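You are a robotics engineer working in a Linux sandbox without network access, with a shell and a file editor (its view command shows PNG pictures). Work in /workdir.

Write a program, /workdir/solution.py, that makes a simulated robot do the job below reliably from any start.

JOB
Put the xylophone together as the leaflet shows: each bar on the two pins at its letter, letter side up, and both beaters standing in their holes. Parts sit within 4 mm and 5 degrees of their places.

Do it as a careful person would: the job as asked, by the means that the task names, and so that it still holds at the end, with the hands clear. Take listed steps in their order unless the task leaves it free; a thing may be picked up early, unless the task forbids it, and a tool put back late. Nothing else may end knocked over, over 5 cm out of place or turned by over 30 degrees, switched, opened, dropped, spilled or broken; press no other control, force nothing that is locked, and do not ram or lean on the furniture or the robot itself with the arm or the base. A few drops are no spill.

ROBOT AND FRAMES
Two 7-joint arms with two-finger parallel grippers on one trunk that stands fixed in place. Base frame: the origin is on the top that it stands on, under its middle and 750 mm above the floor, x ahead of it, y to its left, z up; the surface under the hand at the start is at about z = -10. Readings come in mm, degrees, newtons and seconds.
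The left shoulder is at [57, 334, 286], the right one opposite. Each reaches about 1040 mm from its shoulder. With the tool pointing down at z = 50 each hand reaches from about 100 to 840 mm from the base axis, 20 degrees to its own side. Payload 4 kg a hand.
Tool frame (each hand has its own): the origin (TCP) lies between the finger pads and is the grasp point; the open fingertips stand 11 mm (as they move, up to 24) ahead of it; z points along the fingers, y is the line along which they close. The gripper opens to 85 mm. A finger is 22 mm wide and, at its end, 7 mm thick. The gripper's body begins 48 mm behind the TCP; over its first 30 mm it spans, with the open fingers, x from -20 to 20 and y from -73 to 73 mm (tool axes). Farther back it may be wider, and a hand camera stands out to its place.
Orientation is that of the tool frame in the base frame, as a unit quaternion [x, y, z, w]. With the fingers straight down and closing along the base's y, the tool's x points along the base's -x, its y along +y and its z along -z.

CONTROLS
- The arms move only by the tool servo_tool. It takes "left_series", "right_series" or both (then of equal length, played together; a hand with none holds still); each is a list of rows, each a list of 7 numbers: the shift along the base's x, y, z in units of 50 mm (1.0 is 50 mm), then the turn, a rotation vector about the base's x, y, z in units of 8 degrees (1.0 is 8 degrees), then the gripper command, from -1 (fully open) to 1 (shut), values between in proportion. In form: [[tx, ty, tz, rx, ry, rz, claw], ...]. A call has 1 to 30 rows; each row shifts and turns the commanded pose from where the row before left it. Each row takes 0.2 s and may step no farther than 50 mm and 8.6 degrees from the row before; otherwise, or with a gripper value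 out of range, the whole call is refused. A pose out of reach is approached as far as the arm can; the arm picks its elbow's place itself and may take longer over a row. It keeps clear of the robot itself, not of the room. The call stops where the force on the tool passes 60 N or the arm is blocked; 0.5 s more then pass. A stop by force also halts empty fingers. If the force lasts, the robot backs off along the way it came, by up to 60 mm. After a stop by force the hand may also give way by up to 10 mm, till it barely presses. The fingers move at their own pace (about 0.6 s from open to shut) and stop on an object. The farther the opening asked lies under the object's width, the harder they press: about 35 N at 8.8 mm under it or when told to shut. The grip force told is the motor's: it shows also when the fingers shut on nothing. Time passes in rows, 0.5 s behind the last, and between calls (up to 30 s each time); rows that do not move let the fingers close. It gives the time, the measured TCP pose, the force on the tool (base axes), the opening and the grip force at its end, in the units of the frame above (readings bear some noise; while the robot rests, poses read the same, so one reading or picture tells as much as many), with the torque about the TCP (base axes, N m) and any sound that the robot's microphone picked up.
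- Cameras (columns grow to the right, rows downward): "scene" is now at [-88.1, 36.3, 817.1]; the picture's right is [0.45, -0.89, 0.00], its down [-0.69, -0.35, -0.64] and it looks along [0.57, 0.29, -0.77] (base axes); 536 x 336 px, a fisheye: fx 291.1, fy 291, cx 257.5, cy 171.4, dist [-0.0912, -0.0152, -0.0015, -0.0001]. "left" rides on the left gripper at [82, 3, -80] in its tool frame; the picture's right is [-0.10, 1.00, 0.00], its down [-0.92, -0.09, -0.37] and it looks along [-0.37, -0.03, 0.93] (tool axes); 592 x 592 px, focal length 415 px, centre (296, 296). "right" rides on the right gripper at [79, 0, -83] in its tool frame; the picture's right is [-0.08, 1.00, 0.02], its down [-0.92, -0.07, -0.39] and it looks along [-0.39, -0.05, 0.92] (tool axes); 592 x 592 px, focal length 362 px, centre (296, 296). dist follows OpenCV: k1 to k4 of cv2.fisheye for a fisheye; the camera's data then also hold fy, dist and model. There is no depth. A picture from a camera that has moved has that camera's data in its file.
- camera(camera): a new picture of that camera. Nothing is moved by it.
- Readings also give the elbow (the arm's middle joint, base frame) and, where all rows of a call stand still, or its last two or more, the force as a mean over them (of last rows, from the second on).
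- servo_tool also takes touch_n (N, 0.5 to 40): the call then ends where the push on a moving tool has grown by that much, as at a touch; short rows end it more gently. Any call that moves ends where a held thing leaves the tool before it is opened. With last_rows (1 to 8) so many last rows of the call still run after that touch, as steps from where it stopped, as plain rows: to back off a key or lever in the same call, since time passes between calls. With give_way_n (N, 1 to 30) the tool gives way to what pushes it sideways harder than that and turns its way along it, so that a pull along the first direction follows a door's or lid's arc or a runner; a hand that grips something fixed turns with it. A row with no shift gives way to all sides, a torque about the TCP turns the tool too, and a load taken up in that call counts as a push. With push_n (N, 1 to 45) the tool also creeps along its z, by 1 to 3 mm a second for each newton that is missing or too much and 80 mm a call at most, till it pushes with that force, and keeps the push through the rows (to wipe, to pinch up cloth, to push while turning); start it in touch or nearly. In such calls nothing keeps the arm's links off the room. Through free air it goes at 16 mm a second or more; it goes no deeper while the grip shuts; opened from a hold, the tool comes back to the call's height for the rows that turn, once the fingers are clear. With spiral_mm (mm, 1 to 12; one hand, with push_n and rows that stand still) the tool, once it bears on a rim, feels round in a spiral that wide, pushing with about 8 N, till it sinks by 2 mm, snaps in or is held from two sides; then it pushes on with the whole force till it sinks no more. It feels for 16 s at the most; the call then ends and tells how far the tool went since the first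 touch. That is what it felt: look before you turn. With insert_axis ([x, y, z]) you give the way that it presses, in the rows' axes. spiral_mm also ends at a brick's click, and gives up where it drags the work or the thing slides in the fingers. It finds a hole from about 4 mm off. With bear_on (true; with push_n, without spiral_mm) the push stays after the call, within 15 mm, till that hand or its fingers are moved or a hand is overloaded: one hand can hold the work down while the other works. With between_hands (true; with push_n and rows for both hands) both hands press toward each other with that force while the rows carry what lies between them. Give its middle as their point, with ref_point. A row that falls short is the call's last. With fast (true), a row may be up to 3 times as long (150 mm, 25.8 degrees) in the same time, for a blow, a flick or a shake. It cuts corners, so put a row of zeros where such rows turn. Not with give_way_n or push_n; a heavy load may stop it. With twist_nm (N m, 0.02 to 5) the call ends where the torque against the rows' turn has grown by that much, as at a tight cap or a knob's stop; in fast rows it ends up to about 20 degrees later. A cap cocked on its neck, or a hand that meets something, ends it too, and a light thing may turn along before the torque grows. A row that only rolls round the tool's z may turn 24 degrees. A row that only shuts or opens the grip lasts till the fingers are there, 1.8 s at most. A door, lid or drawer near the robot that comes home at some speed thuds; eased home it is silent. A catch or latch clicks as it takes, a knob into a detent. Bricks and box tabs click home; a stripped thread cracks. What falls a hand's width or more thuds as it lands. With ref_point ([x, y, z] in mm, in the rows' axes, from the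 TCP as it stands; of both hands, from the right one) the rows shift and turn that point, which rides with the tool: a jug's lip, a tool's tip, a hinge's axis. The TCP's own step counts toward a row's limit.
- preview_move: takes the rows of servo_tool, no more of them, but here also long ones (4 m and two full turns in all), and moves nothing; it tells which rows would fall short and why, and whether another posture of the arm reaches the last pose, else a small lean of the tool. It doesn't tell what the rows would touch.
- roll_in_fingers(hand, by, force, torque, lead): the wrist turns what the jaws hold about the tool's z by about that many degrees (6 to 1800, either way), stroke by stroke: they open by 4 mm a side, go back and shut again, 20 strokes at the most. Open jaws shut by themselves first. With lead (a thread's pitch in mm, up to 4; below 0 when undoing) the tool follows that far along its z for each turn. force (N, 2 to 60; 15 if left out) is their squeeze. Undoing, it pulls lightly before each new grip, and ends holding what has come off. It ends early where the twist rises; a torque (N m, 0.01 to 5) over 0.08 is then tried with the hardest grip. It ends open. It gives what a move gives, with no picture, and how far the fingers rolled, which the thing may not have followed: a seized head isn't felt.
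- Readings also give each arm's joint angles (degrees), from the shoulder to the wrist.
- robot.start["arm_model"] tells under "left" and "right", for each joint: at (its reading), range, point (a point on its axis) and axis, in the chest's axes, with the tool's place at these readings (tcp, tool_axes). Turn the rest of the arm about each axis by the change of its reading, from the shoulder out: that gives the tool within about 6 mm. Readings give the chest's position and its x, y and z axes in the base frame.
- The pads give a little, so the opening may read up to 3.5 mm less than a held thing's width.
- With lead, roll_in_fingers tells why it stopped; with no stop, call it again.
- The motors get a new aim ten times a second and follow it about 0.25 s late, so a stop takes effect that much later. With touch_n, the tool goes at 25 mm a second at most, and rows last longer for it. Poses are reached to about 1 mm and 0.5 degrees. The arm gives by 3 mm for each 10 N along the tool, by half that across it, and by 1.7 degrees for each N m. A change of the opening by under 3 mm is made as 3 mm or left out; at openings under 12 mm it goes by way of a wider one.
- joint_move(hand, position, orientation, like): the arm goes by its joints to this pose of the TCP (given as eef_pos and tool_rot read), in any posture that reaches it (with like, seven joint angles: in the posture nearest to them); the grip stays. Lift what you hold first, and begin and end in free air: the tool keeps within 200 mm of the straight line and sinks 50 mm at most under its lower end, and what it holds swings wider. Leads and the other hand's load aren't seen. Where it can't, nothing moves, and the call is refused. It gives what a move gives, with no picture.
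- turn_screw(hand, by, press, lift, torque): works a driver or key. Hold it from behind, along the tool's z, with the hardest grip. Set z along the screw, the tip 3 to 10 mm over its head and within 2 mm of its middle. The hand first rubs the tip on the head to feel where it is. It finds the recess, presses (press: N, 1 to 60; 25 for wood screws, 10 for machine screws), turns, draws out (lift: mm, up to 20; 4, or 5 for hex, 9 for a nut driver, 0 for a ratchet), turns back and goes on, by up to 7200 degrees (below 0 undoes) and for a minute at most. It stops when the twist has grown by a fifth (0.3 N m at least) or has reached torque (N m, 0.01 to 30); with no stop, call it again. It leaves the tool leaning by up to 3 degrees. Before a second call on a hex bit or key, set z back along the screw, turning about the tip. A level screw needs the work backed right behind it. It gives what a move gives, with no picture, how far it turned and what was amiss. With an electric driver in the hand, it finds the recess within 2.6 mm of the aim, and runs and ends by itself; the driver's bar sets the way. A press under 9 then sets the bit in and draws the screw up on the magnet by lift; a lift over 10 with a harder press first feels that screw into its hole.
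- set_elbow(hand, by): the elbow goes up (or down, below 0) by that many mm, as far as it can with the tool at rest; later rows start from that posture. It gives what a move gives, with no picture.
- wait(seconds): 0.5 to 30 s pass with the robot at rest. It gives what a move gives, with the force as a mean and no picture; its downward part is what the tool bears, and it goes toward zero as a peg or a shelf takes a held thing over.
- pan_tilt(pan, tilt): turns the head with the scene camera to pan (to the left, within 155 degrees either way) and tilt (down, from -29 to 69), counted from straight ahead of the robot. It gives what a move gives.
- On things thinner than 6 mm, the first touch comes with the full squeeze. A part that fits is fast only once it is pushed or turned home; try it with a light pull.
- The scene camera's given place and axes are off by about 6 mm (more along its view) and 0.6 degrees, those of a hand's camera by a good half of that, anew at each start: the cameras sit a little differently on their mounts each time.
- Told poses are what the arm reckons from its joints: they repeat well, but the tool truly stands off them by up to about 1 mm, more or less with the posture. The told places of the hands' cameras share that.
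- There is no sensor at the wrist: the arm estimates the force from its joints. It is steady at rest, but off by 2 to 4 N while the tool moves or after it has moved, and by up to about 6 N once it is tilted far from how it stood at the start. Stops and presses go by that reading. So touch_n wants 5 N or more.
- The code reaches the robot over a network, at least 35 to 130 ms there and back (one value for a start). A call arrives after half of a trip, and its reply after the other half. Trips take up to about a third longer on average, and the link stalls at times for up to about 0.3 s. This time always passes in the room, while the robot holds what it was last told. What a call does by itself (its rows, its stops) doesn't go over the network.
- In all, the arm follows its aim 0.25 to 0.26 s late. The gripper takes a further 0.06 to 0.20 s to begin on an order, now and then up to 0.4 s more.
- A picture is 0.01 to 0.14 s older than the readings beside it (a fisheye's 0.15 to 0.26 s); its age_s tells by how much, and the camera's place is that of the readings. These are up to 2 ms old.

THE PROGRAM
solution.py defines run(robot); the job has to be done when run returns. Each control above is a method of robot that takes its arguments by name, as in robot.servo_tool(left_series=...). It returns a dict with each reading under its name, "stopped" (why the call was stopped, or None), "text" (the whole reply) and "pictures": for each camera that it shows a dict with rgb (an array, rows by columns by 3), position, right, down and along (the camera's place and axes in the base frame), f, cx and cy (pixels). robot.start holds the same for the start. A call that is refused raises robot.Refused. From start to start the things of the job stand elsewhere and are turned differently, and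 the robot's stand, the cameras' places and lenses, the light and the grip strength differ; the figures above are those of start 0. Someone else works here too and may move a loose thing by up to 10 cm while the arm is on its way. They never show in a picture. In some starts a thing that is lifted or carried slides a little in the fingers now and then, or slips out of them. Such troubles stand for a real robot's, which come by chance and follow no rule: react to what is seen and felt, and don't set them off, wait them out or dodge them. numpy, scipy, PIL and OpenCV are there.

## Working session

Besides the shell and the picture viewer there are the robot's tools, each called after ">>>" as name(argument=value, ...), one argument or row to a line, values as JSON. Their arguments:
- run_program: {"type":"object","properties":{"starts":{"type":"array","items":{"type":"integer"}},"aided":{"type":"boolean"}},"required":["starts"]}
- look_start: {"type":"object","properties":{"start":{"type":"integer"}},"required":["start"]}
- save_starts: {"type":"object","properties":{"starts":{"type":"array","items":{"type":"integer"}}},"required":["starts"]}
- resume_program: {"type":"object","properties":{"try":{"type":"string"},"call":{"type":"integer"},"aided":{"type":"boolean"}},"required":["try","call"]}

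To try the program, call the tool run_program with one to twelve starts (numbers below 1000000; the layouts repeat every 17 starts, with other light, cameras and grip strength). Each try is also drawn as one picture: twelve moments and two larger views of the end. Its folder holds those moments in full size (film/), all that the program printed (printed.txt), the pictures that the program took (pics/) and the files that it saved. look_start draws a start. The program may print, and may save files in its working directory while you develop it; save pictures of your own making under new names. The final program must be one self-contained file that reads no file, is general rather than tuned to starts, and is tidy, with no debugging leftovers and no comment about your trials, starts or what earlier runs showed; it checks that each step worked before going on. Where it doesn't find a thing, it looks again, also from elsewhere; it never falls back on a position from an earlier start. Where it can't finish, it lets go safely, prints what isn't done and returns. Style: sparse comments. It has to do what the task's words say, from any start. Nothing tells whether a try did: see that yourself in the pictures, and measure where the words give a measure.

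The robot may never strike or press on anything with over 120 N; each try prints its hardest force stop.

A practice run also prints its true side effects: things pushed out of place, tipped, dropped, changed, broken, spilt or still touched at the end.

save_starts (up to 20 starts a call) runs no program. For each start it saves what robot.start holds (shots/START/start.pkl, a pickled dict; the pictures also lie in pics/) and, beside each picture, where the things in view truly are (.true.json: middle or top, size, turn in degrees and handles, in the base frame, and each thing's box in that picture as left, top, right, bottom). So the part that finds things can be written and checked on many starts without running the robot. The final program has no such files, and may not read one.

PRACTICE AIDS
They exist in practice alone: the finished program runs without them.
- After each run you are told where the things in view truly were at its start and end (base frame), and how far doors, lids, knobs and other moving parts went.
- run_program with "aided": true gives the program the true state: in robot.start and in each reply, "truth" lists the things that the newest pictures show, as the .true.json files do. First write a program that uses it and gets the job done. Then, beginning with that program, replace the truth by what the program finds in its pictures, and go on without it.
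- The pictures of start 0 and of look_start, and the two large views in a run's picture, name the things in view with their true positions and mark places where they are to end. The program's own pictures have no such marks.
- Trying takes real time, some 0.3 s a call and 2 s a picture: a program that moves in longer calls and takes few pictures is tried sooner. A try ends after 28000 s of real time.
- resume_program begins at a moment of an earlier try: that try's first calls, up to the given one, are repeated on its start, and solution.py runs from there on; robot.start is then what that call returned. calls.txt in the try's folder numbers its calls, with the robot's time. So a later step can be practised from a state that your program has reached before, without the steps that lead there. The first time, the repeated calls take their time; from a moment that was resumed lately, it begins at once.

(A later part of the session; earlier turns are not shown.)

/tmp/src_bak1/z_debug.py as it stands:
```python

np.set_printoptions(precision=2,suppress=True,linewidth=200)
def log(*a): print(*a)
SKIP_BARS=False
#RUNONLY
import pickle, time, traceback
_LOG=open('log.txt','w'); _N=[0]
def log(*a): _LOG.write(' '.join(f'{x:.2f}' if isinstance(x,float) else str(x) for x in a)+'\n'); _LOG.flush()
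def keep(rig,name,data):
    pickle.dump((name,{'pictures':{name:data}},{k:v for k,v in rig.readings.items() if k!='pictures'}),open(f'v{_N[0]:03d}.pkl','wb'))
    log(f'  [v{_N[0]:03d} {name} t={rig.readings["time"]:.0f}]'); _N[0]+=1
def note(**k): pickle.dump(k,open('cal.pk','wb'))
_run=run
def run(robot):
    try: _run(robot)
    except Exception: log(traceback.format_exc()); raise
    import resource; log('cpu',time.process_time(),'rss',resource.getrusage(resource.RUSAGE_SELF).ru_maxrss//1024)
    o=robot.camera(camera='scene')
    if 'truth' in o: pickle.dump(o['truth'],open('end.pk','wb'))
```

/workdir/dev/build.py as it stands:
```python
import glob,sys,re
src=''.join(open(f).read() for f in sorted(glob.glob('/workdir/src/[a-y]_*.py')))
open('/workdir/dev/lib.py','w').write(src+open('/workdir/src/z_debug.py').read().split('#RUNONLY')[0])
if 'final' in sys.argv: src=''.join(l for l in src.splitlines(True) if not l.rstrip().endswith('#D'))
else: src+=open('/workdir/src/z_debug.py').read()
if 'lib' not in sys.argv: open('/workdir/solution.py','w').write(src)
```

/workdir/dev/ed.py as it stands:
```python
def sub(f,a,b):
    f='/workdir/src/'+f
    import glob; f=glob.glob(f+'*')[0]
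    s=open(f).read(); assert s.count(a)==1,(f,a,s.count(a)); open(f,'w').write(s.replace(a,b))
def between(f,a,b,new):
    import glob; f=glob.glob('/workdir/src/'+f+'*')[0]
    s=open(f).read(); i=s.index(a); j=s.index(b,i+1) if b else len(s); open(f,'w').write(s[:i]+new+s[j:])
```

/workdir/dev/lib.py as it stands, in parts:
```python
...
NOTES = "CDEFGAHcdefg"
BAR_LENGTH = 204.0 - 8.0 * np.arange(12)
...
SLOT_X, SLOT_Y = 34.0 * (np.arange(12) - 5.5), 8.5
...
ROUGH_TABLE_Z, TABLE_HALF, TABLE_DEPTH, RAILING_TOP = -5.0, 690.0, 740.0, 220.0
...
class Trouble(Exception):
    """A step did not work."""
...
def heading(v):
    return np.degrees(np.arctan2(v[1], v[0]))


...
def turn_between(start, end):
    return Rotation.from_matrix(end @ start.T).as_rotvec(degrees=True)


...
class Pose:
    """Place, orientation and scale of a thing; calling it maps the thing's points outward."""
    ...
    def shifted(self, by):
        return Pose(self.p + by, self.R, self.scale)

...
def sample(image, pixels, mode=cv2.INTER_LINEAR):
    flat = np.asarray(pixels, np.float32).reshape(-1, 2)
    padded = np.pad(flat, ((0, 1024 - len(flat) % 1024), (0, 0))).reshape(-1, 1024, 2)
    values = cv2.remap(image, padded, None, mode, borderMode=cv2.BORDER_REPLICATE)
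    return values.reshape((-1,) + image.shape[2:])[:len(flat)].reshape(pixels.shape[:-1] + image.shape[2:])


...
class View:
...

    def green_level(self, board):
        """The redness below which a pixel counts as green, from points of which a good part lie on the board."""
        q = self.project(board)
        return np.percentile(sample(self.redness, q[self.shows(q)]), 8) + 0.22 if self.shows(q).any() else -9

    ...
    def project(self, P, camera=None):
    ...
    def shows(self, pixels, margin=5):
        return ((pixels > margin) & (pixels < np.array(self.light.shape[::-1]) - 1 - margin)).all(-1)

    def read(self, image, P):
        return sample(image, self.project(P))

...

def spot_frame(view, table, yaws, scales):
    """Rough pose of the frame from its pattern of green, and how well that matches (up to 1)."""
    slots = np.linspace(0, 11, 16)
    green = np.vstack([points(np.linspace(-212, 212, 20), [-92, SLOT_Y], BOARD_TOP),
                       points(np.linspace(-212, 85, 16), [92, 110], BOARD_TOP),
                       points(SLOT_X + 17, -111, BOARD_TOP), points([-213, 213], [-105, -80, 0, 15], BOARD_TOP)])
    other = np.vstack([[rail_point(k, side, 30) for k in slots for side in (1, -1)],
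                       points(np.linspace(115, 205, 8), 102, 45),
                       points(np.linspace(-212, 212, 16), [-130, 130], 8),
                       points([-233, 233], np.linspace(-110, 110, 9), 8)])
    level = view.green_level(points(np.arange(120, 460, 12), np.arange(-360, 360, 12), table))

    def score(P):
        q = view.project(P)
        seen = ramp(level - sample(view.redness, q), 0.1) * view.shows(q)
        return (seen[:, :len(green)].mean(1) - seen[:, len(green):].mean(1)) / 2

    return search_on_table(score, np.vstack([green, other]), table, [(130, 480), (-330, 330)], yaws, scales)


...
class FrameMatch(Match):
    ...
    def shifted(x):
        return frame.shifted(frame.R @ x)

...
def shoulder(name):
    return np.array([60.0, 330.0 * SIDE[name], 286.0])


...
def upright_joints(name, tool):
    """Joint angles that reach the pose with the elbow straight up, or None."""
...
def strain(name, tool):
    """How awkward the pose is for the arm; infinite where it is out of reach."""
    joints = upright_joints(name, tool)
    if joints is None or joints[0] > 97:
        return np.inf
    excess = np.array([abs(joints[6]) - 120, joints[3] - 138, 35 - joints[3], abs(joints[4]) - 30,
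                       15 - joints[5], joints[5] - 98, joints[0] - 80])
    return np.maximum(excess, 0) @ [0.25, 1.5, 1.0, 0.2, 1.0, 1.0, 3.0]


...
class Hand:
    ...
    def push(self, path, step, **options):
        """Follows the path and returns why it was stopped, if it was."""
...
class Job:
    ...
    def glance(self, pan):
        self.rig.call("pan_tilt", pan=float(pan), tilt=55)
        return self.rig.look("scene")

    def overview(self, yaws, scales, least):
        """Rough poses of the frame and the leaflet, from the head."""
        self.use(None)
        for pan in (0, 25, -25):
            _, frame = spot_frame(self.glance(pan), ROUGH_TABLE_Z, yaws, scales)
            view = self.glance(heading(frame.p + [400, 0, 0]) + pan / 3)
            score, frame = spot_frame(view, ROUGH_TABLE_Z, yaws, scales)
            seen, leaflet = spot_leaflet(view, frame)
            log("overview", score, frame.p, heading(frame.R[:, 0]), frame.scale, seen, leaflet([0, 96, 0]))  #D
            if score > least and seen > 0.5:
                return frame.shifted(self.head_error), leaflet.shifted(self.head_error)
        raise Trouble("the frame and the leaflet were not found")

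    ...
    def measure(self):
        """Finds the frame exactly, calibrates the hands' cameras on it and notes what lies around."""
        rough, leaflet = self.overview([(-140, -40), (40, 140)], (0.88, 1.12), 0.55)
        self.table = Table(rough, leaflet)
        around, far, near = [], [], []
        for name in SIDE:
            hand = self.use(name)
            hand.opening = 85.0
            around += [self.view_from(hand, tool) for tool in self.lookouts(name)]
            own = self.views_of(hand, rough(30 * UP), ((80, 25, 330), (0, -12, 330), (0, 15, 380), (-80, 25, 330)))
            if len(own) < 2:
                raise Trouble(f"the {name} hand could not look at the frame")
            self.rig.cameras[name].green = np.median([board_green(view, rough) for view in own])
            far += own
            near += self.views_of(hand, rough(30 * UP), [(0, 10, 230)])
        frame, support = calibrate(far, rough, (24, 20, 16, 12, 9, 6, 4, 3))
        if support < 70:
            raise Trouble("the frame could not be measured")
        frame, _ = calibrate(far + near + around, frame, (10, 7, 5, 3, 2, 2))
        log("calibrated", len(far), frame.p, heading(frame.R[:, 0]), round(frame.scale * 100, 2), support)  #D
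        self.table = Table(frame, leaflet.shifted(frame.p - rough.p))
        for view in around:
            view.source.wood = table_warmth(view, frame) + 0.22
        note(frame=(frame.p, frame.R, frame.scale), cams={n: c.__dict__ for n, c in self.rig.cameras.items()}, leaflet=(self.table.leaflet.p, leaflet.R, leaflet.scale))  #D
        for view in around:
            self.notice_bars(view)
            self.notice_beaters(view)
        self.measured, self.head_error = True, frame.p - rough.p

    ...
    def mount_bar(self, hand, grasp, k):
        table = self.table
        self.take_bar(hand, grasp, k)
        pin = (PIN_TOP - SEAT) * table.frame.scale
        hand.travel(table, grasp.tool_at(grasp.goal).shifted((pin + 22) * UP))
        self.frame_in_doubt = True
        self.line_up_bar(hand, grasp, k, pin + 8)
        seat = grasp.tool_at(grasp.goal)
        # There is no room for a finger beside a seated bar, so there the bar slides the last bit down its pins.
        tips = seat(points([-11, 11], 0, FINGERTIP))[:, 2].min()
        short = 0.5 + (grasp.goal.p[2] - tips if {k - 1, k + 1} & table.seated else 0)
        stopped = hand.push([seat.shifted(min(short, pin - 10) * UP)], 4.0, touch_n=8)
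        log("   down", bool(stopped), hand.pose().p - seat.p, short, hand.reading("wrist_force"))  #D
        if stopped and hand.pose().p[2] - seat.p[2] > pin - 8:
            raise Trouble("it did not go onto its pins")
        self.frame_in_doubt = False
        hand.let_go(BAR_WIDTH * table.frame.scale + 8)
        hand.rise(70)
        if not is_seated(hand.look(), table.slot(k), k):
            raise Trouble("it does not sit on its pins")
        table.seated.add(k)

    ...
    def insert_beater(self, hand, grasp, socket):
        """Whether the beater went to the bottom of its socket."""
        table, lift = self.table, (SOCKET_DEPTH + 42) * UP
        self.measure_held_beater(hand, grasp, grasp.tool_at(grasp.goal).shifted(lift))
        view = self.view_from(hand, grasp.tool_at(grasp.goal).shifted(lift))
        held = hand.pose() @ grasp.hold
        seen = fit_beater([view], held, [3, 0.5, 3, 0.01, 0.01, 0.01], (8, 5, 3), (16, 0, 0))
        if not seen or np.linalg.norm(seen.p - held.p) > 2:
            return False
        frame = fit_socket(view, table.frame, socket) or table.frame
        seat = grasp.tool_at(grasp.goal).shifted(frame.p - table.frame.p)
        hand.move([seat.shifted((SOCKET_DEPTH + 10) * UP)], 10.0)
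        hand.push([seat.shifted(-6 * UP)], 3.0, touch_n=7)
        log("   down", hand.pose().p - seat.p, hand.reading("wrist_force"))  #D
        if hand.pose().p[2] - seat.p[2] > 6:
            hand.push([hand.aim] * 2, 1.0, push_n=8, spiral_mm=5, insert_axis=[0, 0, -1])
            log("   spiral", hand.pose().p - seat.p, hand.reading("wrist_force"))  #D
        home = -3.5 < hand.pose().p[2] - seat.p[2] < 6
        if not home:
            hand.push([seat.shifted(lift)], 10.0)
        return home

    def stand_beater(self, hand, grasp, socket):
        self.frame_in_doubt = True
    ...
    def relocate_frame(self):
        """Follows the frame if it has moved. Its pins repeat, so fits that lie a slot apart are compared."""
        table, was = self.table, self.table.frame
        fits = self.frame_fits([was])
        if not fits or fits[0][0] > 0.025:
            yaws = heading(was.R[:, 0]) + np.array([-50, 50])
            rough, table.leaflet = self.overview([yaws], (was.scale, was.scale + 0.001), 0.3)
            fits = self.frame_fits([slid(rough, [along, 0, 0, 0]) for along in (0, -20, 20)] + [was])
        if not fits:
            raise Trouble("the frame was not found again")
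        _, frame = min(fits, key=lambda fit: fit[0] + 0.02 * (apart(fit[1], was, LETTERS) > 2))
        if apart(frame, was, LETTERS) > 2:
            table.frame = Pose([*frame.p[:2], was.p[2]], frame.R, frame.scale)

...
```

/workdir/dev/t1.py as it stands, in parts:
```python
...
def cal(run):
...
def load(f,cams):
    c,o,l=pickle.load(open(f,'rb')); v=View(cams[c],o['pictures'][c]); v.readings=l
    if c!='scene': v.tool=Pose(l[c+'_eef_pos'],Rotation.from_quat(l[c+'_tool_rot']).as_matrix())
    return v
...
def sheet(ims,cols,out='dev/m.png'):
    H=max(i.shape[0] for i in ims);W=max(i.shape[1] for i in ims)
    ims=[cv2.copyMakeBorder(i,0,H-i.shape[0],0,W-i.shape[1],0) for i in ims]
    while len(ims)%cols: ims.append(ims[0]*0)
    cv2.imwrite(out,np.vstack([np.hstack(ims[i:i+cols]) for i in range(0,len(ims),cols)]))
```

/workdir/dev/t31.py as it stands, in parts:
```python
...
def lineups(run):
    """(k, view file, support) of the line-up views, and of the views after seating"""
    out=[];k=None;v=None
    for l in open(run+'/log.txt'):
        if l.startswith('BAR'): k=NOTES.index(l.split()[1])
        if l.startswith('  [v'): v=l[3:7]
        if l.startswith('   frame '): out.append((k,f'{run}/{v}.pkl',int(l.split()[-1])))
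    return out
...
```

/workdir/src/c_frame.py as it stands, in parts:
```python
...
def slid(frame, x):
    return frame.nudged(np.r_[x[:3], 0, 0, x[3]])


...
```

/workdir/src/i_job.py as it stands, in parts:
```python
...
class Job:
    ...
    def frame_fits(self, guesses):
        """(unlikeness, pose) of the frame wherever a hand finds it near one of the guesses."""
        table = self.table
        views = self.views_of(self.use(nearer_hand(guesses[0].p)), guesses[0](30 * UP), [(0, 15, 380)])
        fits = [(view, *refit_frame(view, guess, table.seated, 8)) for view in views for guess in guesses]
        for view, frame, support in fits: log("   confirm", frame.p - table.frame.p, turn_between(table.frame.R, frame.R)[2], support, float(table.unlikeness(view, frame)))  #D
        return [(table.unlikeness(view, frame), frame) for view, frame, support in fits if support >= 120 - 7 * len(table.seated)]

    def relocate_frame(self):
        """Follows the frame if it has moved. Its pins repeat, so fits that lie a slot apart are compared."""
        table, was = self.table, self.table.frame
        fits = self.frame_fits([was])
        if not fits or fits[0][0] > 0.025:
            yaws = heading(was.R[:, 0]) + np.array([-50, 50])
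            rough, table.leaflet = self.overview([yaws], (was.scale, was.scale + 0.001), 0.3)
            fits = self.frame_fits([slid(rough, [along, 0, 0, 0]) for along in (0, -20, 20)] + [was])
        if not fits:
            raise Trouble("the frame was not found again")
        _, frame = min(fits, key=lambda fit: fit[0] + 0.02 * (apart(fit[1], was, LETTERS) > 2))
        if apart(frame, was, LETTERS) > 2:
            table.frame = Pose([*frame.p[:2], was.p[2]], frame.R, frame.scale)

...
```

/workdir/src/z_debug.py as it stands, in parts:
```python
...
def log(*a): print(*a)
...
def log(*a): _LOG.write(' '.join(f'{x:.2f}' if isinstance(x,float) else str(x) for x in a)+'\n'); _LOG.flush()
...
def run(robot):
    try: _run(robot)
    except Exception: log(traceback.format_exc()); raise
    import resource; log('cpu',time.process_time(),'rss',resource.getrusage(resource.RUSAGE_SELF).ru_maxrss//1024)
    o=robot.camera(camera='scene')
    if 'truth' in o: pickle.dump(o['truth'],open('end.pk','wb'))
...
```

```bash
cd /workdir && python3 - <<'E'
import sys; sys.path.insert(0,'dev')
from ed import *
sub('c_','def spot_frame(view, table, yaws, scales):','def spot_frame(view, area, yaws, scales, filled=()):')
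sub('c_','''    other = np.vstack([[rail_point''','''    for k in filled:
        green = green[(np.abs(green[:, :2] - [SLOT_X[k], SLOT_Y]) > [30, BAR_LENGTH[k] / 2 + 12]).any(1)]
    other = np.vstack([[rail_point''')
sub('c_','np.arange(-360, 360, 12), table))','np.arange(-360, 360, 12), ROUGH_TABLE_Z), 2 if filled else 8)')
sub('c_','table, [(130, 480), (-330, 330)], yaws, scales)','ROUGH_TABLE_Z, area, yaws, scales)')
sub('b_','''    def green_level(self, board):
        """The redness below which a pixel counts as green, from points of which a good part lie on the board."""
        q = self.project(board)
        return np.percentile(sample(self.redness, q[self.shows(q)]), 8)''','''    def green_level(self, P, percent=8):
        """The redness below which a pixel counts as green, from points of which at least so many percent are green."""
        q = self.project(P)
        return np.percentile(sample(self.redness, q[self.shows(q)]), percent)''')
sub('i_','def overview(self, yaws, scales, least):','def overview(self, *known):')
sub('i_','spot_frame(self.glance(pan), ROUGH_TABLE_Z, yaws, scales)','spot_frame(self.glance(pan), *known)')
sub('i_','spot_frame(view, ROUGH_TABLE_Z, yaws, scales)','spot_frame(view, *known)')
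sub('i_','if score > least and seen > 0.5:','if min(score, seen) > 0.55:')
sub('i_','self.overview([(-140, -40), (40, 140)], (0.88, 1.12), 0.55)','self.overview([(130, 480), (-330, 330)], [(-140, -40), (40, 140)], (0.88, 1.12))')
sub('i_','''            yaws = heading(was.R[:, 0]) + np.array([-50, 50])
            rough, table.leaflet = self.overview([yaws], (was.scale, was.scale + 0.001), 0.3)
''','''            area, yaws = was.p[:2, None] + [-140, 140], heading(was.R[:, 0]) + np.array([[-45, 5], [-5, 45]])
            rough, table.leaflet = self.overview(area, yaws, (was.scale - 0.02, was.scale + 0.02), table.seated)
''')
E
python3 dev/build.py; cat > dev/t36.py <<'E'
import sys; sys.path.insert(0,'dev')
from t1 import *
rng=np.random.default_rng(1)
for run in sorted(glob.glob('runs/03[23]_*')):
    F,c,L=cal(run); n=0; done={}
    for l in open(run+'/log.txt'):
        if l.startswith('BAR'): n=NOTES.index(l.split()[1])
        if l.startswith('BEATER'): n=12
        if l.startswith('  [v') and 'scene' in l and done.get(n,0)<(3 if n==12 else 1):
            done[n]=done.get(n,0)+1; v=load(f'{run}/{l[3:7]}.pkl',c); o=[]
            for _ in range(3):
                p=F.p[:2]+rng.uniform(-80,80,2); y=heading(F.R[:,0])+rng.uniform(-20,20)
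                s,fr=spot_frame(v,p[:,None]+[-140,140],y+np.array([[-45,5],[-5,45]]),(F.scale-.02,F.scale+.02),set(range(n)))
                o.append(f'{s:.2f} {(fr.p-F.p)[:2].round()} {turn_between(F.R,fr.R)[2]:.1f}')
            print(run[5:],n,*o,sep=' | ')
E
python3 dev/t36.py
```

```text
032_start74 | 0 | 0.97 [11. 12.] 0.6 | 0.97 [11. 11.] 0.6 | 0.97 [11. 11.] 0.7
032_start74 | 1 | 0.99 [11.  8.] 0.3 | 0.99 [11.  9.] 0.4 | 0.99 [11.  8.] 0.4
032_start74 | 4 | 0.89 [11.  8.] 0.0 | 0.89 [11.  8.] 0.0 | 0.89 [11.  8.] -0.2
032_start74 | 9 | 0.63 [13.  7.] 0.7 | 0.63 [13.  7.] 0.7 | 0.63 [13.  7.] 0.7
033_start67 | 0 | 0.99 [-6. -0.] 0.3 | 0.99 [-6. -0.] 0.3 | 0.99 [-6. -1.] 0.2
033_start67 | 10 | 0.72 [-6. 38.] 0.8 | 0.72 [-7. 38.] 0.9 | 0.72 [-5. 37.] 0.7
033_start67 | 12 | 0.72 [-11.  -3.] -0.2 | 0.72 [-11.  -3.] -0.2 | 0.72 [-11.  -3.] -0.2
033_start67 | 12 | 0.75 [-4. -3.] -1.2 | 0.75 [-4. -3.] -1.5 | 0.75 [-4. -3.] -1.4
033_start67 | 12 | 0.75 [-1. -9.] -1.6 | 0.75 [-1. -8.] -1.6 | 0.75 [ -0. -10.] -1.4
033_start69 | 0 | 0.99 [12. -0.] 0.4 | 0.99 [12.  0.] 0.4 | 0.99 [12. -0.] 0.4
033_start69 | 3 | 0.81 [9. 0.] 1.2 | 0.81 [8. 0.] 1.3 | 0.81 [9. 0.] 1.2
033_start69 | 6 | 0.86 [12. -2.] 0.1 | 0.86 [12. -2.] 0.1 | 0.86 [12. -2.] 0.0
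033_start69 | 12 | 0.75 [11. -6.] 0.2 | 0.75 [11. -6.] 0.1 | 0.75 [9. 8.] 2.4
033_start69 | 12 | 0.77 [10. -6.] -0.7 | 0.77 [10. -6.] -0.6 | 0.77 [ 9. -4.] -0.7
033_start69 | 12 | 0.76 [11. -6.] -1.1 | 0.76 [11. -6.] -0.9 | 0.76 [10. 10.] 1.8
033_start72 | 0 | 1.00 [-4. -6.] 0.3 | 1.00 [-4. -2.] -0.2 | 1.00 [-4. -3.] -0.2
033_start72 | 2 | 0.86 [-7.  6.] -1.6 | 0.86 [-6. -2.] -0.6 | 0.86 [-7.  6.] -1.5
033_start72 | 9 | 0.69 [-2.  5.] 0.5 | 0.69 [-3.  5.] 0.4 | 0.69 [-3.  5.] 0.4
033_start72 | 12 | 0.59 [-6. -3.] 1.2 | 0.59 [-6. -3.] 1.2 | 0.59 [-6. -3.] 1.2
033_start72 | 12 | 0.81 [-3. -5.] 0.1 | 0.81 [-3. -4.] 0.0 | 0.81 [-3. -4.] -0.1
033_start72 | 12 | 0.79 [-3. -1.] -0.1 | 0.79 [-2. -2.] -0.1 | 0.79 [-3. -2.] -0.1
```

```bash
cd /workdir && python3 - <<'E'
import sys; sys.path.insert(0,'dev')
from ed import *
sub('i_','if min(score, seen) > 0.55:','if score > 0.5 and seen > 0.55:')
sub('i_','''            fits = self.frame_fits([slid(rough, [along, 0, 0, 0]) for along in (0, -20, 20)] + [was])
''','''            rough.scale = was.scale
            fits = self.frame_fits([slid(rough, [along, 0, 0, 0]) for along in (0, -22, 22, -44, 44)] + [was])
''')
E
grep -n "def insert_beater" -A34 src/i_job.py | grep "#D"; grep -n "def fit_socket" -A18 src/c_frame.py | grep "#D"; grep -h "socket" runs/02[4-9]*/log.txt | cut -c1-90 | sed 's/  */ /g' | awk '{printf "%s; ", $0}' | cut -c1-2600; echo; echo; grep -h "socket" runs/033_start6[79]/log.txt | sed 's/  */ /g' | awk '{print $NF}' | sort -n | uniq -c | awk '{printf "%s:%s ", $2,$1}'; grep -n -B9 "60 N\|force" runs/033_start67/log.txt | grep -v "\[v" | cut -c1-150 | grep -B7 TROUBLE | head -20
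```

```text
443-        log("   down", hand.pose().p - seat.p, hand.reading("wrist_force"))  #D
446-            log("   spiral", hand.pose().p - seat.p, hand.reading("wrist_force"))  #D
127-    log("   socket", x, match.support(shifted(x)))  #D
 socket [-0.49 -0.38 -0. ] [40];  socket [-0.2 -0.21 -0. ] [40];  socket [ 0.31 -0.96 0. ] [14];  socket [-0.94 -0.69 -0. ] [8];  socket [-0.18 -0.44 -0. ] [40];  socket [-0.16 -0.24 -0. ] [40];  socket [-0.71 -0.27 0. ] [40];  socket [-0.73 -0.08 0. ] [40];  socket [-0.11 -1.45 -0. ] [40];  socket [ 0.42 -0.25 -0. ] [40];  socket [-0.1 0.29 -0. ] [40];  socket [ 0.99 0.1 -0. ] [40];  socket [ 0.74 0.38 -0. ] [40];  socket [ 0.19 -0.37 -0. ] [40];  socket [-0.07 0.95 0. ] [40];  socket [ 0.04 0.83 -0. ] [40];  socket [-0.03 0.01 -0. ] [40];  socket [-4.7 6.68 0. ] [8];  socket [ 0.52 0.4 -0. ] [40];  socket [ 0.53 0.5 -0. ] [40];  socket [-0.41 -0.34 -0. ] [40];  socket [-0.25 -0.3 -0. ] [30];  socket [-0.23 0.59 0. ] [40];  socket [-0.56 -0.24 -0. ] [40];  socket [-0.59 0.63 -0. ] [40];  socket [-0.58 -0.35 -0. ] [40];  socket [ 0.24 -0.45 -0. ] [40];  socket [ 0.15 0. -0. ] [40];  socket [-0.06 0.37 -0. ] [40];  socket [ 0.24 0.16 -0. ] [40];  socket [-0.63 0.62 -0. ] [40];  socket [-0.66 -0.21 -0. ] [40];  socket [-0.1 0.65 -0. ] [40];  socket [-0.49 0.42 0. ] [40];  socket [ 0.19 -0.31 -0. ] [40];  socket [ 0.22 -0.52 0. ] [40]; 


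[10]:1 [11]:3 [12]:1 [13]:1 [14]:4 [15]:3 [16]:3 [1]:1 [26]:1 [27]:2 [2]:1 [38]:1 [40]:1 [4]:3 [5]:2 [6]:3 [7]:2 [9]:2 range(3))::2 socket):1 
```

```bash
cd /workdir && python3 - <<'E'
import sys; sys.path.insert(0,'dev')
from ed import *
sub('i_','''            hand.push([seat.shifted(lift)], 10.0)
''','''            hand.push([seat.shifted(lift)], 10.0)
            if frame is table.frame:
                raise Trouble("its hole is neither seen nor felt")
''')
E
python3 dev/build.py; grep -n "!!" runs/033_start67/log.txt | grep -v belief | cut -c1-170 | head; grep -n "stop" runs/033_start67/calls.txt | head -5; grep -n -i "passed\|60\.[0-9] N\| N " runs/033_start67/log.txt | cut -c1-200 | awk -F'[0-9]' '!s[$5$6$7]++' | head
```

```text
505:   !! 629.20 stopped in row 1 (right hand): the force on the tool passed its limit at 60 N (the readings are from after the stop); the commanded pose is now the measu
542:   !! 673.20 stopped in row 2 (right hand): it sank and bears again, or is held from two sides; the commanded pose is now the measured one []
550:   !! 690.20 stopped in row 2 (right hand): it sank and bears again, or is held from two sides; the commanded pose is now the measured one []
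558:   !! 707.00 stopped in row 2 (right hand): it sank and bears again, or is held from two sides; the commanded pose is now the measured one []
1645:   !! 1858.30 stopped in row 10 (right hand): the arm was blocked (upper arm on something outside); the commanded pose is now the measured one []
1647:   !! 1860.70 stopped in row 2 (right hand): the arm was blocked (upper arm on something outside); the commanded pose is now the measured one []
505:   !! 629.20 stopped in row 1 (right hand): the force on the tool passed its limit at 60 N (the readings are from after the stop); the commanded pose is now the measured one []
```

```bash
cd /workdir && sed -n '492,509p;1636,1650p' runs/033_start67/log.txt | sed 's/  */ /g' | cut -c1-150
```

```text
 [v111 right t=625]
 bar fit [ 0.1 -0.32 1.32 -0. -0.29 0.11] [119 62]
 bar fit [ 0.1 -0.32 1.32 -0. -0.29 0.11] [119 62]
 frame -1.37 -0.02 -0.03 41
 unlike 0.00
 error [ -0.07 1.3 -15.35 -0.07 1.19 -15.54]
 [v112 right t=626]
 bar fit [ 0.15 -0.03 -0.09 -0. 0. 0.02] [115 63]
 bar fit [ 0.14 -0.03 -0.1 -0. 0.01 0.02] [115 63]
 frame -1.42 -0.08 -0.07 38
 unlike 0.55
 error [ 0.04 0.05 -0.06 0.04 -0.14 -0.25]
 down False [-0.71 0.36 11.77] 12.85 [ 0.6 0.9 -0.8]
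 !! 629.20 stopped in row 1 (right hand): the force on the tool passed its limit at 60 N (the readings are from after the stop); the commanded pose is
 [v113 right t=631]
 bar fit [ 0.13 1.32 0.59 0. -0.11 -0.12] [140 51]
 seated (np.float64(1.0), np.True_)
BEATER 1
 gap -0.30 [ 0. -1.5 -0.3] [ -0.7 35. -4.7 124.1 -21.4 19.3 -84.9]
 elbow [-79.5 75.8 -58.2 141.8 -46. 22.8 156.3] [-71.7 65.6 -44.4 142. -61.7 36.8 175.3]
 [v324 right t=1850]
 beater fit [ 0.87 0.52 2.23 0. -0.9 0. ] [36 56 15]
 elbow [-71.7 65.6 -44.4 142. -61.7 36.8 175.3] [-71.8 65.7 -44.5 142. -61.7 36.7 175.3]
 elbow [-70.9 79.4 -63.6 141. -64.1 14.2 169.6] [-69.8 77. -61. 141.1 -68.5 17.4 174.3]
 [v325 right t=1854]
 beater fit [-0.15 0.21 0.34 -0. 0. 0. ] [37 42 15]
 socket [-7.43 3.24 0. ] [11]
 !! 1858.30 stopped in row 10 (right hand): the arm was blocked (upper arm on something outside); the commanded pose is now the measured one []
 down [-0.14 -1.29 28.13] [-2. -1.1 -1.2]
 !! 1860.70 stopped in row 2 (right hand): the arm was blocked (upper arm on something outside); the commanded pose is now the measured one []
 spiral [-0.54 -3.29 4.13] [-2. -0.1 1. ]
 elbow [-78.1 81.6 -53.9 136. -31.5 21.4 149.4] [-70.2 72.4 -41.6 136.2 -54.8 32.7 174.6]
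 [v326 right t=1874]
```

```bash
cd /workdir && grep -h "!!" runs/02[2-9]*/log.txt runs/032*/log.txt runs/033_start69/log.txt| grep -v belief | sed 's/.*hand)//; s/[0-9.]*//g' | cut -c1-70 | sort | uniq -c; cat > dev/t37.py <<'E'
import sys; sys.path.insert(0,'dev')
from t1 import *
import re
J=[]
for run in sorted(glob.glob('runs/02[4-9]_*')):
    for l in open(run+'/log.txt'):
        if l.startswith('   elbow'):
            a=[np.array(x.split(),float) for x in re.findall(r'\[([^\]]*)\]',l)]; J.append((run[5:],a[0],a[1]))
for i in (1,2):
    print(len(J),*[(j[0],j[i].round().tolist()) for j in sorted(J,key=lambda j:-j[i][1])[:5]],sep='\n')
print('inward',*[(j[0],j[1].round().tolist()) for j in sorted([j for j in J if j[1][0]<-55],key=lambda j:-j[1][1])[:4]],sep='\n')
F,c,L=cal('runs/033_start67'); ims=[]
for n in (112,113,325):
    v=load(f'runs/033_start67/v{n}.pkl',c); print(n,v.tool.p,v.tool.R[:,2],v.readings['right_joint angles'],v.readings['right_elbow'],v.readings['right_finger_gap']); ims.append(cv2.resize(v.rgb[...,::-1].astype(np.uint8),(420,420)))
sheet(ims,3)
E
python3 dev/t37.py; grep "grasp" runs/033_start67/log.txt | sed -n 15,16p; grep -h "down False\|down True" runs/02[4-9]*/log.txt | python3 -c "
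import sys,re,numpy as np
A=np.array([[float(x) for x in re.findall(r'-?\d+\.?\d*',l)] for l in sys.stdin]); d=A[:,2]-A[:,3]; d=d[A[:,3]>5]; print(len(d),np.percentile(d,[0,2,10,50,90,100]), np.percentile(A[:,3],[10,50,100]))"
```

```text
      1 : the force on the tool passed its limit at  N (the readings are from 
     14 : the held thing left the tool; the commanded pose is now the measured
322
('026_start58', [-48.0, 75.0, -52.0, 114.0, -42.0, 51.0, 146.0])
('026_start58', [-55.0, 72.0, -38.0, 142.0, -49.0, 45.0, 175.0])
('026_start58', [-54.0, 72.0, -38.0, 142.0, -49.0, 45.0, 175.0])
('029_start65', [45.0, 68.0, -53.0, 61.0, 51.0, 72.0, 84.0])
('029_start62', [56.0, 67.0, -47.0, 36.0, 42.0, 87.0, -77.0])
322
('026_start58', [-54.0, 72.0, -38.0, 142.0, -49.0, 45.0, 175.0])
('026_start58', [-54.0, 72.0, -38.0, 142.0, -49.0, 45.0, 175.0])
('029_start62', [61.0, 63.0, -24.0, 36.0, 21.0, 83.0, -70.0])
('029_start62', [-46.0, 62.0, -15.0, 87.0, -31.0, 88.0, 151.0])
('027_start60', [29.0, 62.0, -14.0, 82.0, -38.0, 89.0, 146.0])
inward
('025_start54', [-78.0, 56.0, -47.0, 113.0, -8.0, 80.0, 138.0])
('029_start62', [-71.0, 51.0, -30.0, 119.0, -17.0, 75.0, 152.0])
('028_start63', [-79.0, 50.0, -37.0, 124.0, -13.0, 71.0, 148.0])
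('025_start56', [-70.0, 47.0, -30.0, 121.0, -13.0, 79.0, 154.0])
112 [289.6 -88.4  95.1] [ 0.  0. -1.] [20.7, 28.0, -33.8, 123.8, 26.8, 35.3, -73.4] [243.9, -266.9, 658.9] 23.6
113 [290.2 -88.6 144. ] [-0.01  0.   -1.  ] [15.4, 22.3, -39.0, 119.7, 19.0, 44.5, -65.7] [212.1, -295.0, 676.8] 32.4
325 [ 368.6 -159.2  185. ] [ 0.28  0.94 -0.19] [-69.8, 77.0, -61.0, 141.1, -68.5, 17.4, 174.3] [192.8, -716.1, 385.9] 9.2
   grasp right cost 12.33 hold [12.  -0.  13.2] 0.00 open 35.75 goal [301.69 -88.98  49.64] [ 0. -0. -1.]
   grasp right cost 14.43 hold [56.59  0.   -4.3 ] 20.00 open 22.00 goal [375.41 -87.86 171.63] [ 0.44 -0.83 -0.34]
198 [-1.02   -0.7706 -0.566  -0.145   0.28    0.69  ] [10.66 12.4  14.66]
```

View /workdir/dev/m.png

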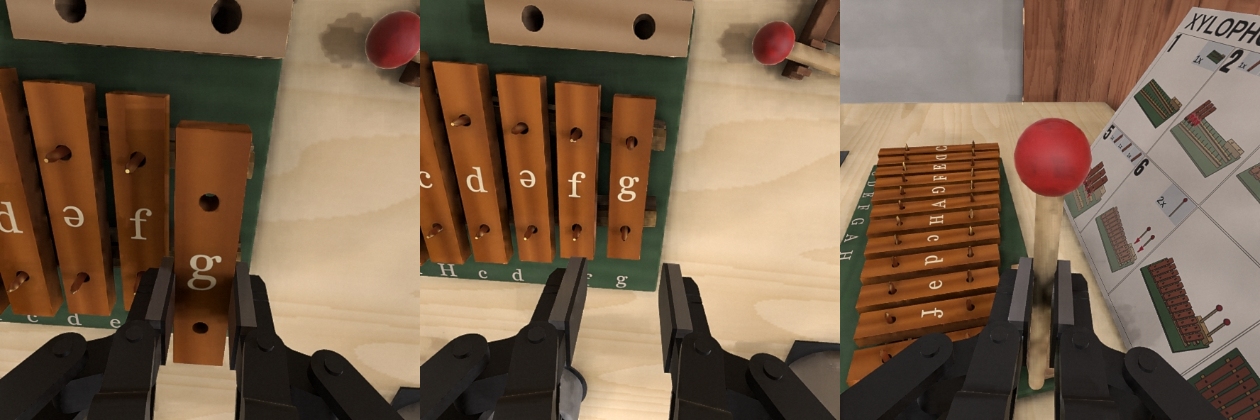

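```bash
cd /workdir && cat > dev/t38.py <<'E'
import sys; sys.path.insert(0,'dev')
from t1 import *
R=[]
for run in sorted(glob.glob('runs/02[4-9]_*'))+sorted(glob.glob('runs/033*')):
    for f in sorted(glob.glob(run+'/v*.pkl')):
        c,o,l=pickle.load(open(f,'rb'))
        if c=='scene': continue
        t=Pose(l[c+'_eef_pos'],Rotation.from_quat(l[c+'_tool_rot']).as_matrix()); u=upright_joints(c,t)
        if u is not None: R.append((f[5:-4],c,np.array(l[c+'_joint angles']),u,np.array(l[c+'_elbow']),strain(c,t),t.R[2,2]))
pickle.dump(R,open('dev/joints.pk','wb'))
seen={}
for r in sorted(R,key=lambda r:r[4][2]):
    k=(r[0][:11],tuple((r[3]/25).round()))
    if k not in seen and len(seen)<14: seen[k]=1; print(r[0],r[1][0],r[2].round().astype(int).tolist(),r[3].round().astype(int).tolist(),r[4].round().astype(int).tolist(),int(r[5]))
N=[r for r in R if r[0][:2]=='02']; print(len(N),[(t,sum(abs(r[3][6])>t for r in N),sum(abs(r[3][6])>t and r[6]>-.6 for r in N)) for t in (140,150,160,170)],sum(r[6]>-.6 for r in N))
E
python3 dev/t38.py
```

```text
029_start62/v082 l [69, 78, -45, 32, 44, 79, -82] [79, 73, 0, 33, 0, 74, -69] [212, -51, 379] 2
029_start66/v064 r [83, 76, 35, 26, -34, 82, -73] [76, 75, 0, 25, 0, 79, -81] [118, 76, 382] 9
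033_start67/v325 r [-70, 77, -61, 141, -68, 17, 174] [-28, 52, 0, 142, -81, 77, -166] [193, -716, 386] 28
026_start58/v065 r [74, 76, -15, 27, 25, 78, -87] [77, 75, 0, 27, 10, 77, -83] [176, 60, 392] 8
028_start63/v031 l [70, 75, -19, 30, 29, 74, -77] [74, 74, 0, 30, 10, 72, -72] [205, -50, 394] 4
029_start65/v053 r [70, 74, -26, 33, 36, 75, -89] [76, 72, 0, 34, 10, 72, -81] [206, 47, 401] 1
028_start63/v021 l [79, 74, 22, 18, -21, 89, -68] [76, 74, 0, 18, 0, 89, -72] [143, -65, 403] 17
028_start62/v092 l [74, 74, -21, 33, 21, 75, -76] [79, 73, 0, 33, 0, 74, -69] [179, -56, 404] 1
029_start66/v063 r [81, 73, 33, 20, -31, 90, -75] [76, 72, 0, 19, 0, 88, -81] [130, 67, 407] 15
027_start59/v050 r [74, 73, -7, 33, 17, 74, -89] [76, 72, 0, 33, 10, 74, -87] [175, 54, 413] 1
024_start52/v087 l [78, 72, -1, 33, 1, 74, -73] [78, 72, 0, 34, 0, 74, -73] [147, -61, 415] 1
033_start69/v100 l [78, 72, 0, 34, 0, 74, -73] [78, 72, 0, 34, 0, 74, -73] [147, -61, 415] 1
025_start54/v062 r [78, 72, 14, 36, -15, 74, -71] [74, 72, 0, 36, 0, 73, -76] [152, 59, 417] 0
033_start67/v043 l [78, 72, 3, 35, -4, 74, -72] [77, 72, 0, 35, 0, 74, -73] [149, -59, 419] 0
2056 [(140, np.int64(153), np.int64(69)), (150, np.int64(120), np.int64(58)), (160, np.int64(81), np.int64(29)), (170, np.int64(44), np.int64(9))] 84
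```

```bash
cd /workdir && cat > dev/t39.py <<'E'
import sys; sys.path.insert(0,'dev')
from t1 import *
R=pickle.load(open('dev/joints.pk','rb')); M={}; out=[]
for r in R:
    run='runs/'+r[0][:11]
    if run not in M: M[run]=cal(run)[0].p[1]
    P=np.linspace(shoulder(r[1]),r[4],12)[4:]
    d=np.hypot(np.abs(P[:,1]-M[run])-720,P[:,2]-260).min(); out.append((d,r,M[run]))
seen={}
for d,r,m in sorted(out,key=lambda o:o[0]):
    k=(r[0][:11],tuple((r[3]/25).round()))
    if k not in seen and len(seen)<9: seen[k]=1; print(int(d),int(m),r[0],r[1][0],r[2].round().astype(int).tolist(),r[3].round().astype(int).tolist(),r[4].round().astype(int).tolist(),int(r[5]))
print()
seen={}
for d,r,m in out:
    k=(r[0][:11],tuple((r[3]/40).round()))
    if r[6]>-.6 and r[0][:3] in('027','028','029') and k not in seen: seen[k]=1; print(r[0][4:],r[1][0],r[3].round().astype(int).tolist(),int(r[2][6]),r[4].round().astype(int).tolist())
E
python3 dev/t39.py | head -36
```

```text
100 89 033_start67/v325 r [-70, 77, -61, 141, -68, 17, 174] [-28, 52, 0, 142, -81, 77, -166] [193, -716, 386] 28
133 99 026_start58/v105 r [-54, 72, -38, 142, -49, 45, 175] [-25, 61, 0, 142, -59, 78, -160] [286, -659, 420] 22
155 89 033_start67/v324 r [-72, 66, -44, 142, -62, 37, 175] [-40, 53, 0, 143, -71, 75, -165] [173, -694, 464] 26
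216 89 033_start67/v239 r [-53, 56, -44, 129, -51, 42, 153] [-22, 44, 0, 130, -68, 73, 174] [262, -609, 528] 21
239 142 027_start61/v097 r [-21, 50, -35, 122, -42, 59, 150] [3, 43, 0, 123, -56, 78, 168] [354, -452, 561] 17
248 164 024_start51/v141 r [-12, 41, -14, 137, -65, 62, 174] [-1, 40, 0, 138, -67, 71, 178] [328, -391, 605] 21
249 164 024_start51/v142 r [-5, 48, -13, 104, -60, 72, 149] [4, 47, 0, 105, -66, 80, 153] [371, -362, 567] 15
255 164 024_start51/v140 r [-6, 42, -14, 114, -28, 22, -77] [5, 41, 0, 115, -46, 28, -60] [341, -363, 598] 3
258 99 026_start58/v106 r [-23, 58, -14, 115, -66, 82, 169] [-13, 57, 0, 116, -70, 92, 174] [387, -474, 508] 21

start59/v153 r [38, 47, 0, 104, -68, 80, 151] 147 [334, -183, 569]
start59/v154 r [51, 55, 0, 82, -75, 77, 135] 132 [321, -100, 522]
start59/v164 r [42, 53, 0, 86, -58, 91, 144] 127 [401, -207, 499]
start60/v082 r [26, 49, 0, 100, -37, 95, 160] 149 [379, -262, 551]
start61/v087 l [76, 51, 0, 96, 50, 91, -153] -147 [101, 5, 550]
start61/v097 r [3, 43, 0, 123, -56, 78, 168] 150 [354, -452, 561]
start61/v098 r [5, 53, 0, 91, -55, 90, 149] 143 [398, -353, 535]
start62/v017 r [0, -7, 0, 109, 0, 20, 0] 1 [9, -335, 704]
start62/v100 r [57, 56, 0, 81, 42, 102, -151] -141 [202, -6, 514]
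start62/v101 r [51, 49, 0, 99, 46, 91, -156] -145 [211, -42, 552]
start62/v107 r [-49, 45, 0, 119, -28, 84, 172] 161 [200, -604, 573]
start62/v108 r [-34, 52, 0, 95, -42, 94, 158] 146 [289, -587, 528]
start63/v093 r [60, 56, 0, 83, 38, 103, -154] -151 [222, -23, 524]
start63/v094 r [54, 49, 0, 101, 42, 91, -159] -155 [233, -64, 562]
start63/v102 r [-53, 43, 0, 125, -26, 81, 175] 148 [113, -648, 557]
start64/v106 r [27, 50, 0, 95, -31, 100, 162] 152 [374, -242, 551]
start64/v119 r [27, 49, 0, 96, -31, 100, 162] 161 [349, -194, 559]
start62/v090 r [57, 55, 0, 82, 42, 102, -151] -143 [209, -14, 521]
start62/v091 r [51, 49, 0, 99, 46, 91, -156] -147 [215, -45, 554]
start62/v097 r [-50, 45, 0, 119, -28, 83, 173] 152 [159, -637, 556]
start62/v098 r [-34, 52, 0, 96, -42, 93, 158] 144 [281, -595, 527]
start65/v091 r [28, 47, 0, 111, -54, 82, 161] 144 [391, -302, 545]
start65/v092 r [45, 51, 0, 96, -67, 81, 148] 144 [329, -135, 544]
start65/v098 r [34, 50, 0, 97, -46, 93, 155] 140 [388, -245, 535]
start66/v083 r [82, 53, 0, 84, 27, 108, -161] -139 [-8, 21, 507]
start66/v084 r [69, 50, 0, 94, 38, 99, -157] -145 [110, -5, 548]
```

```bash
cd /workdir && ls runs/033_start67/film | tail -3; python3 -c "
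import cv2,glob
f=sorted(glob.glob('runs/033_start67/film/*'))
cv2.imwrite('dev/m.png',cv2.hconcat([cv2.imread(f[0]),cv2.imread(f[-1])]))"
```

```text
09_1779s.png
10_1816s.png
11_1902s.png
```

View /workdir/dev/m.png

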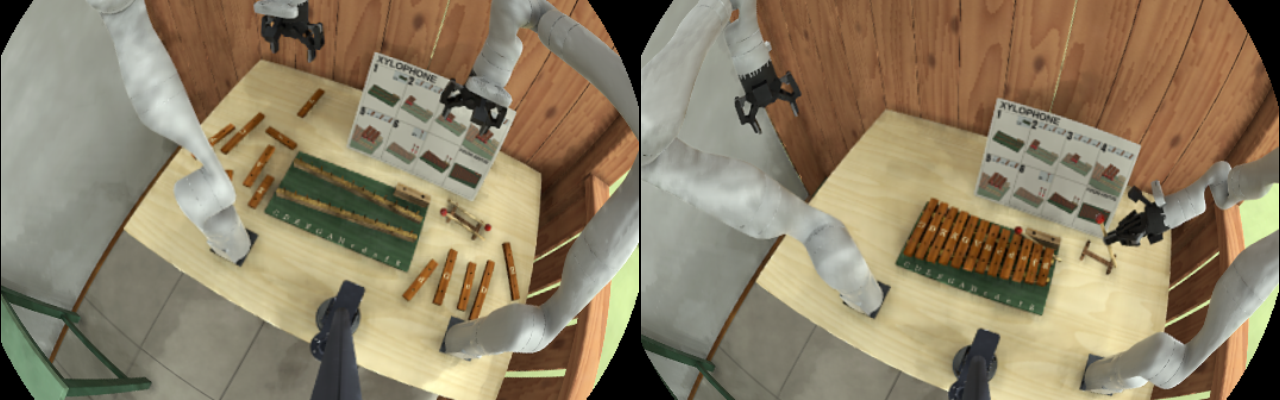

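```bash
cd /workdir && python3 - <<'E'
import sys; sys.path.insert(0,'dev')
from ed import *
sub('f_','if joints is None or joints[0] > 97:','if joints is None or joints[0] > 97 or abs(joints[6] + joints[4] / 2) > 180:')
sub('i_','short = 0.5 + (grasp.goal.p[2] - tips if {k - 1, k + 1} & table.seated else 0)','short = grasp.goal.p[2] - tips + 1.5 if {k - 1, k + 1} & table.seated else 0.5')
s=open('src/z_debug.py').read().replace("except Exception: log(traceback.format_exc()); raise","except Exception as e: log(traceback.format_exc()); print(repr(e))").replace('>1900','>1600'); open('src/z_debug.py','w').write(s)
E
python3 dev/build.py; rm -rf runs/01* runs/020* runs/021*
```

```text
(no output)
```

>>> run_program(
  starts=[72,67,75],
  aided=true,
)

```text
start 72: the program ran to its end; ended at 969 s after 656 calls; force stops 0; side effects: none; picture: runs/034_start72/film.png
truly, at the start (base frame, mm): xylophone frame middle [259.0, -175.0, 29.0], turned 89.0 degrees; low c note bar middle [212.0, 263.0, 2.0], turned -92.0 degrees; low d note bar middle [304.0, -563.0, 2.0], turned 105.0 degrees; low e note bar middle [262.0, 199.0, 2.0], turned 87.0 degrees; low f note bar middle [480.0, 290.0, 2.0], turned 68.0 degrees; low g note bar middle [147.0, -681.0, 2.0], turned -23.0 degrees; low a note bar middle [255.0, -439.0, 2.0], turned 92.0 degrees; low h note bar middle [312.0, -612.0, 2.0], turned 99.0 degrees; high c note bar middle [173.0, 139.0, 2.0], turned -73.0 degrees; high d note bar middle [393.0, 137.0, 2.0], turned 7.0 degrees; high e note bar middle [504.0, 104.0, 2.0], turned 50.0 degrees; high f note bar middle [285.0, 85.0, 2.0], turned -88.0 degrees; high g note bar middle [264.0, -492.0, 2.0], turned 94.0 degrees; beater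 middle [485.0, -539.0, 4.0], turned 17.0 degrees; beater middle [524.0, -518.0, 14.0], turned 33.0 degrees; leaflet middle [640.0, -187.0, 138.0], turned -87.0 degrees
truly, at the end (base frame, mm): xylophone frame middle [259.0, -175.0, 29.0], turned 89.0 degrees; low c note bar middle [246.0, -357.0, 43.0], turned -91.0 degrees; low d note bar middle [247.0, -325.0, 43.0], turned 88.0 degrees; low e note bar middle [248.0, -291.0, 43.0], turned 89.0 degrees; low f note bar middle [248.0, -258.0, 43.0], turned 89.0 degrees; low g note bar middle [250.0, -223.0, 43.0], turned 89.0 degrees; low a note bar middle [250.0, -191.0, 43.0], turned 89.0 degrees; low h note bar middle [251.0, -158.0, 43.0], turned 89.0 degrees; high c note bar middle [250.0, -124.0, 43.0], turned -93.0 degrees; high d note bar middle [252.0, -91.0, 43.0], turned 89.0 degrees; high e note bar middle [253.0, -57.0, 43.0], turned 89.0 degrees; high f note bar middle [255.0, -24.0, 43.0], turned -90.0 degrees; high g note bar middle [255.0, 8.0, 43.0], turned 89.0 degrees; beater middle [162.0, -44.0, 102.0], turned 8.0 degrees; beater middle [161.0, 15.0, 102.0], turned -155.0 degrees

start 67: the program ran to its end; ended at 866 s after 636 calls; force stops 0; side effects: none; picture: runs/034_start67/film.png
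truly, at the start (base frame, mm): xylophone frame middle [291.0, 90.0, 31.0], turned -90.0 degrees; low c note bar middle [397.0, 502.0, 5.0], turned 79.0 degrees; low d note bar middle [213.0, -353.0, 5.0], turned -94.0 degrees; low e note bar middle [303.0, -438.0, 5.0], turned 116.0 degrees; low f note bar middle [329.0, 578.0, 5.0], turned 71.0 degrees; low g note bar middle [210.0, -230.0, 5.0], turned -91.0 degrees; low a note bar middle [307.0, 387.0, 5.0], turned 90.0 degrees; low h note bar middle [611.0, 357.0, 5.0], turned 84.0 degrees; high c note bar middle [208.0, -301.0, 5.0], turned -89.0 degrees; high d note bar middle [175.0, -164.0, 5.0], turned -110.0 degrees; high e note bar middle [195.0, 440.0, 5.0], turned 111.0 degrees; high f note bar middle [427.0, 377.0, 5.0], turned -14.0 degrees; high g note bar middle [232.0, 338.0, 5.0], turned -92.0 degrees; beater middle [374.0, -238.0, 16.0], turned -12.0 degrees; beater middle [416.0, -251.0, 16.0], turned 168.0 degrees; leaflet middle [578.0, -42.0, 136.0], turned -91.0 degrees
truly, at the end (base frame, mm): xylophone frame middle [291.0, 90.0, 31.0], turned -90.0 degrees; low c note bar middle [299.0, 267.0, 45.0], turned 91.0 degrees; low d note bar middle [299.0, 234.0, 45.0], turned -90.0 degrees; low e note bar middle [299.0, 202.0, 45.0], turned 90.0 degrees; low f note bar middle [299.0, 170.0, 45.0], turned 89.0 degrees; low g note bar middle [300.0, 137.0, 45.0], turned -90.0 degrees; low a note bar middle [300.0, 105.0, 45.0], turned 90.0 degrees; low h note bar middle [300.0, 73.0, 45.0], turned 91.0 degrees; high c note bar middle [300.0, 41.0, 45.0], turned -90.0 degrees; high d note bar middle [301.0, 8.0, 45.0], turned -90.0 degrees; high e note bar middle [300.0, -23.0, 45.0],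 turned 90.0 degrees; high f note bar middle [301.0, -55.0, 45.0], turned -90.0 degrees; high g note bar middle [301.0, -86.0, 45.0], turned -90.0 degrees; beater middle [390.0, -33.0, 102.0], turned 128.0 degrees; beater middle [389.0, -89.0, 102.0], turned 98.0 degrees

start 75: the program ran to its end; ended at 985 s after 701 calls; force stops 0; side effects: none; picture: runs/034_start75/film.png
truly, at the start (base frame, mm): xylophone frame middle [328.0, 99.0, 33.0], turned -98.0 degrees; low c note bar middle [243.0, 550.0, 6.0], turned -64.0 degrees; low d note bar middle [218.0, -333.0, 6.0], turned 89.0 degrees; low e note bar middle [229.0, -209.0, 6.0], turned 98.0 degrees; low f note bar middle [435.0, 428.0, 6.0], turned 3.0 degrees; low g note bar middle [271.0, -277.0, 6.0], turned -85.0 degrees; low a note bar middle [261.0, 421.0, 6.0], turned 82.0 degrees; low h note bar middle [298.0, 482.0, 6.0], turned -103.0 degrees; high c note bar middle [274.0, 362.0, 6.0], turned -94.0 degrees; high d note bar middle [163.0, -423.0, 6.0], turned 58.0 degrees; high e note bar middle [553.0, 374.0, 6.0], turned -6.0 degrees; high g note bar middle [123.0, -152.0, 6.0], turned -95.0 degrees; beater middle [429.0, -266.0, 18.0], turned 114.0 degrees; beater middle [462.0, -295.0, 8.0], turned -53.0 degrees; leaflet middle [589.0, 49.0, 139.0], turned -91.0 degrees; beater rest middle [408.0, -312.0, 10.0], turned -119.0 degrees
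truly, at the end (base frame, mm): xylophone frame middle [328.0, 99.0, 33.0], turned -98.0 degrees; low c note bar middle [360.0, 276.0, 47.0], turned -98.0 degrees; low d note bar middle [356.0, 243.0, 47.0], turned 82.0 degrees; low e note bar middle [351.0, 211.0, 47.0], turned 83.0 degrees; low f note bar middle [347.0, 178.0, 47.0], turned 82.0 degrees; low g note bar middle [343.0, 145.0, 47.0], turned -97.0 degrees; low a note bar middle [338.0, 113.0, 47.0], turned 83.0 degrees; low h note bar middle [335.0, 82.0, 47.0], turned -97.0 degrees; high c note bar middle [330.0, 50.0, 47.0], turned -97.0 degrees; high d note bar middle [325.0, 16.0, 47.0], turned 83.0 degrees; high e note bar middle [322.0, -16.0, 47.0], turned -96.0 degrees; high f note bar middle [317.0, -48.0, 47.0], turned -98.0 degrees; high g note bar middle [314.0, -81.0, 47.0], turned -99.0 degrees; beater middle [410.0, -39.0, 105.0], turned 143.0 degrees; beater middle [402.0, -96.0, 105.0], turned -44.0 degrees
```

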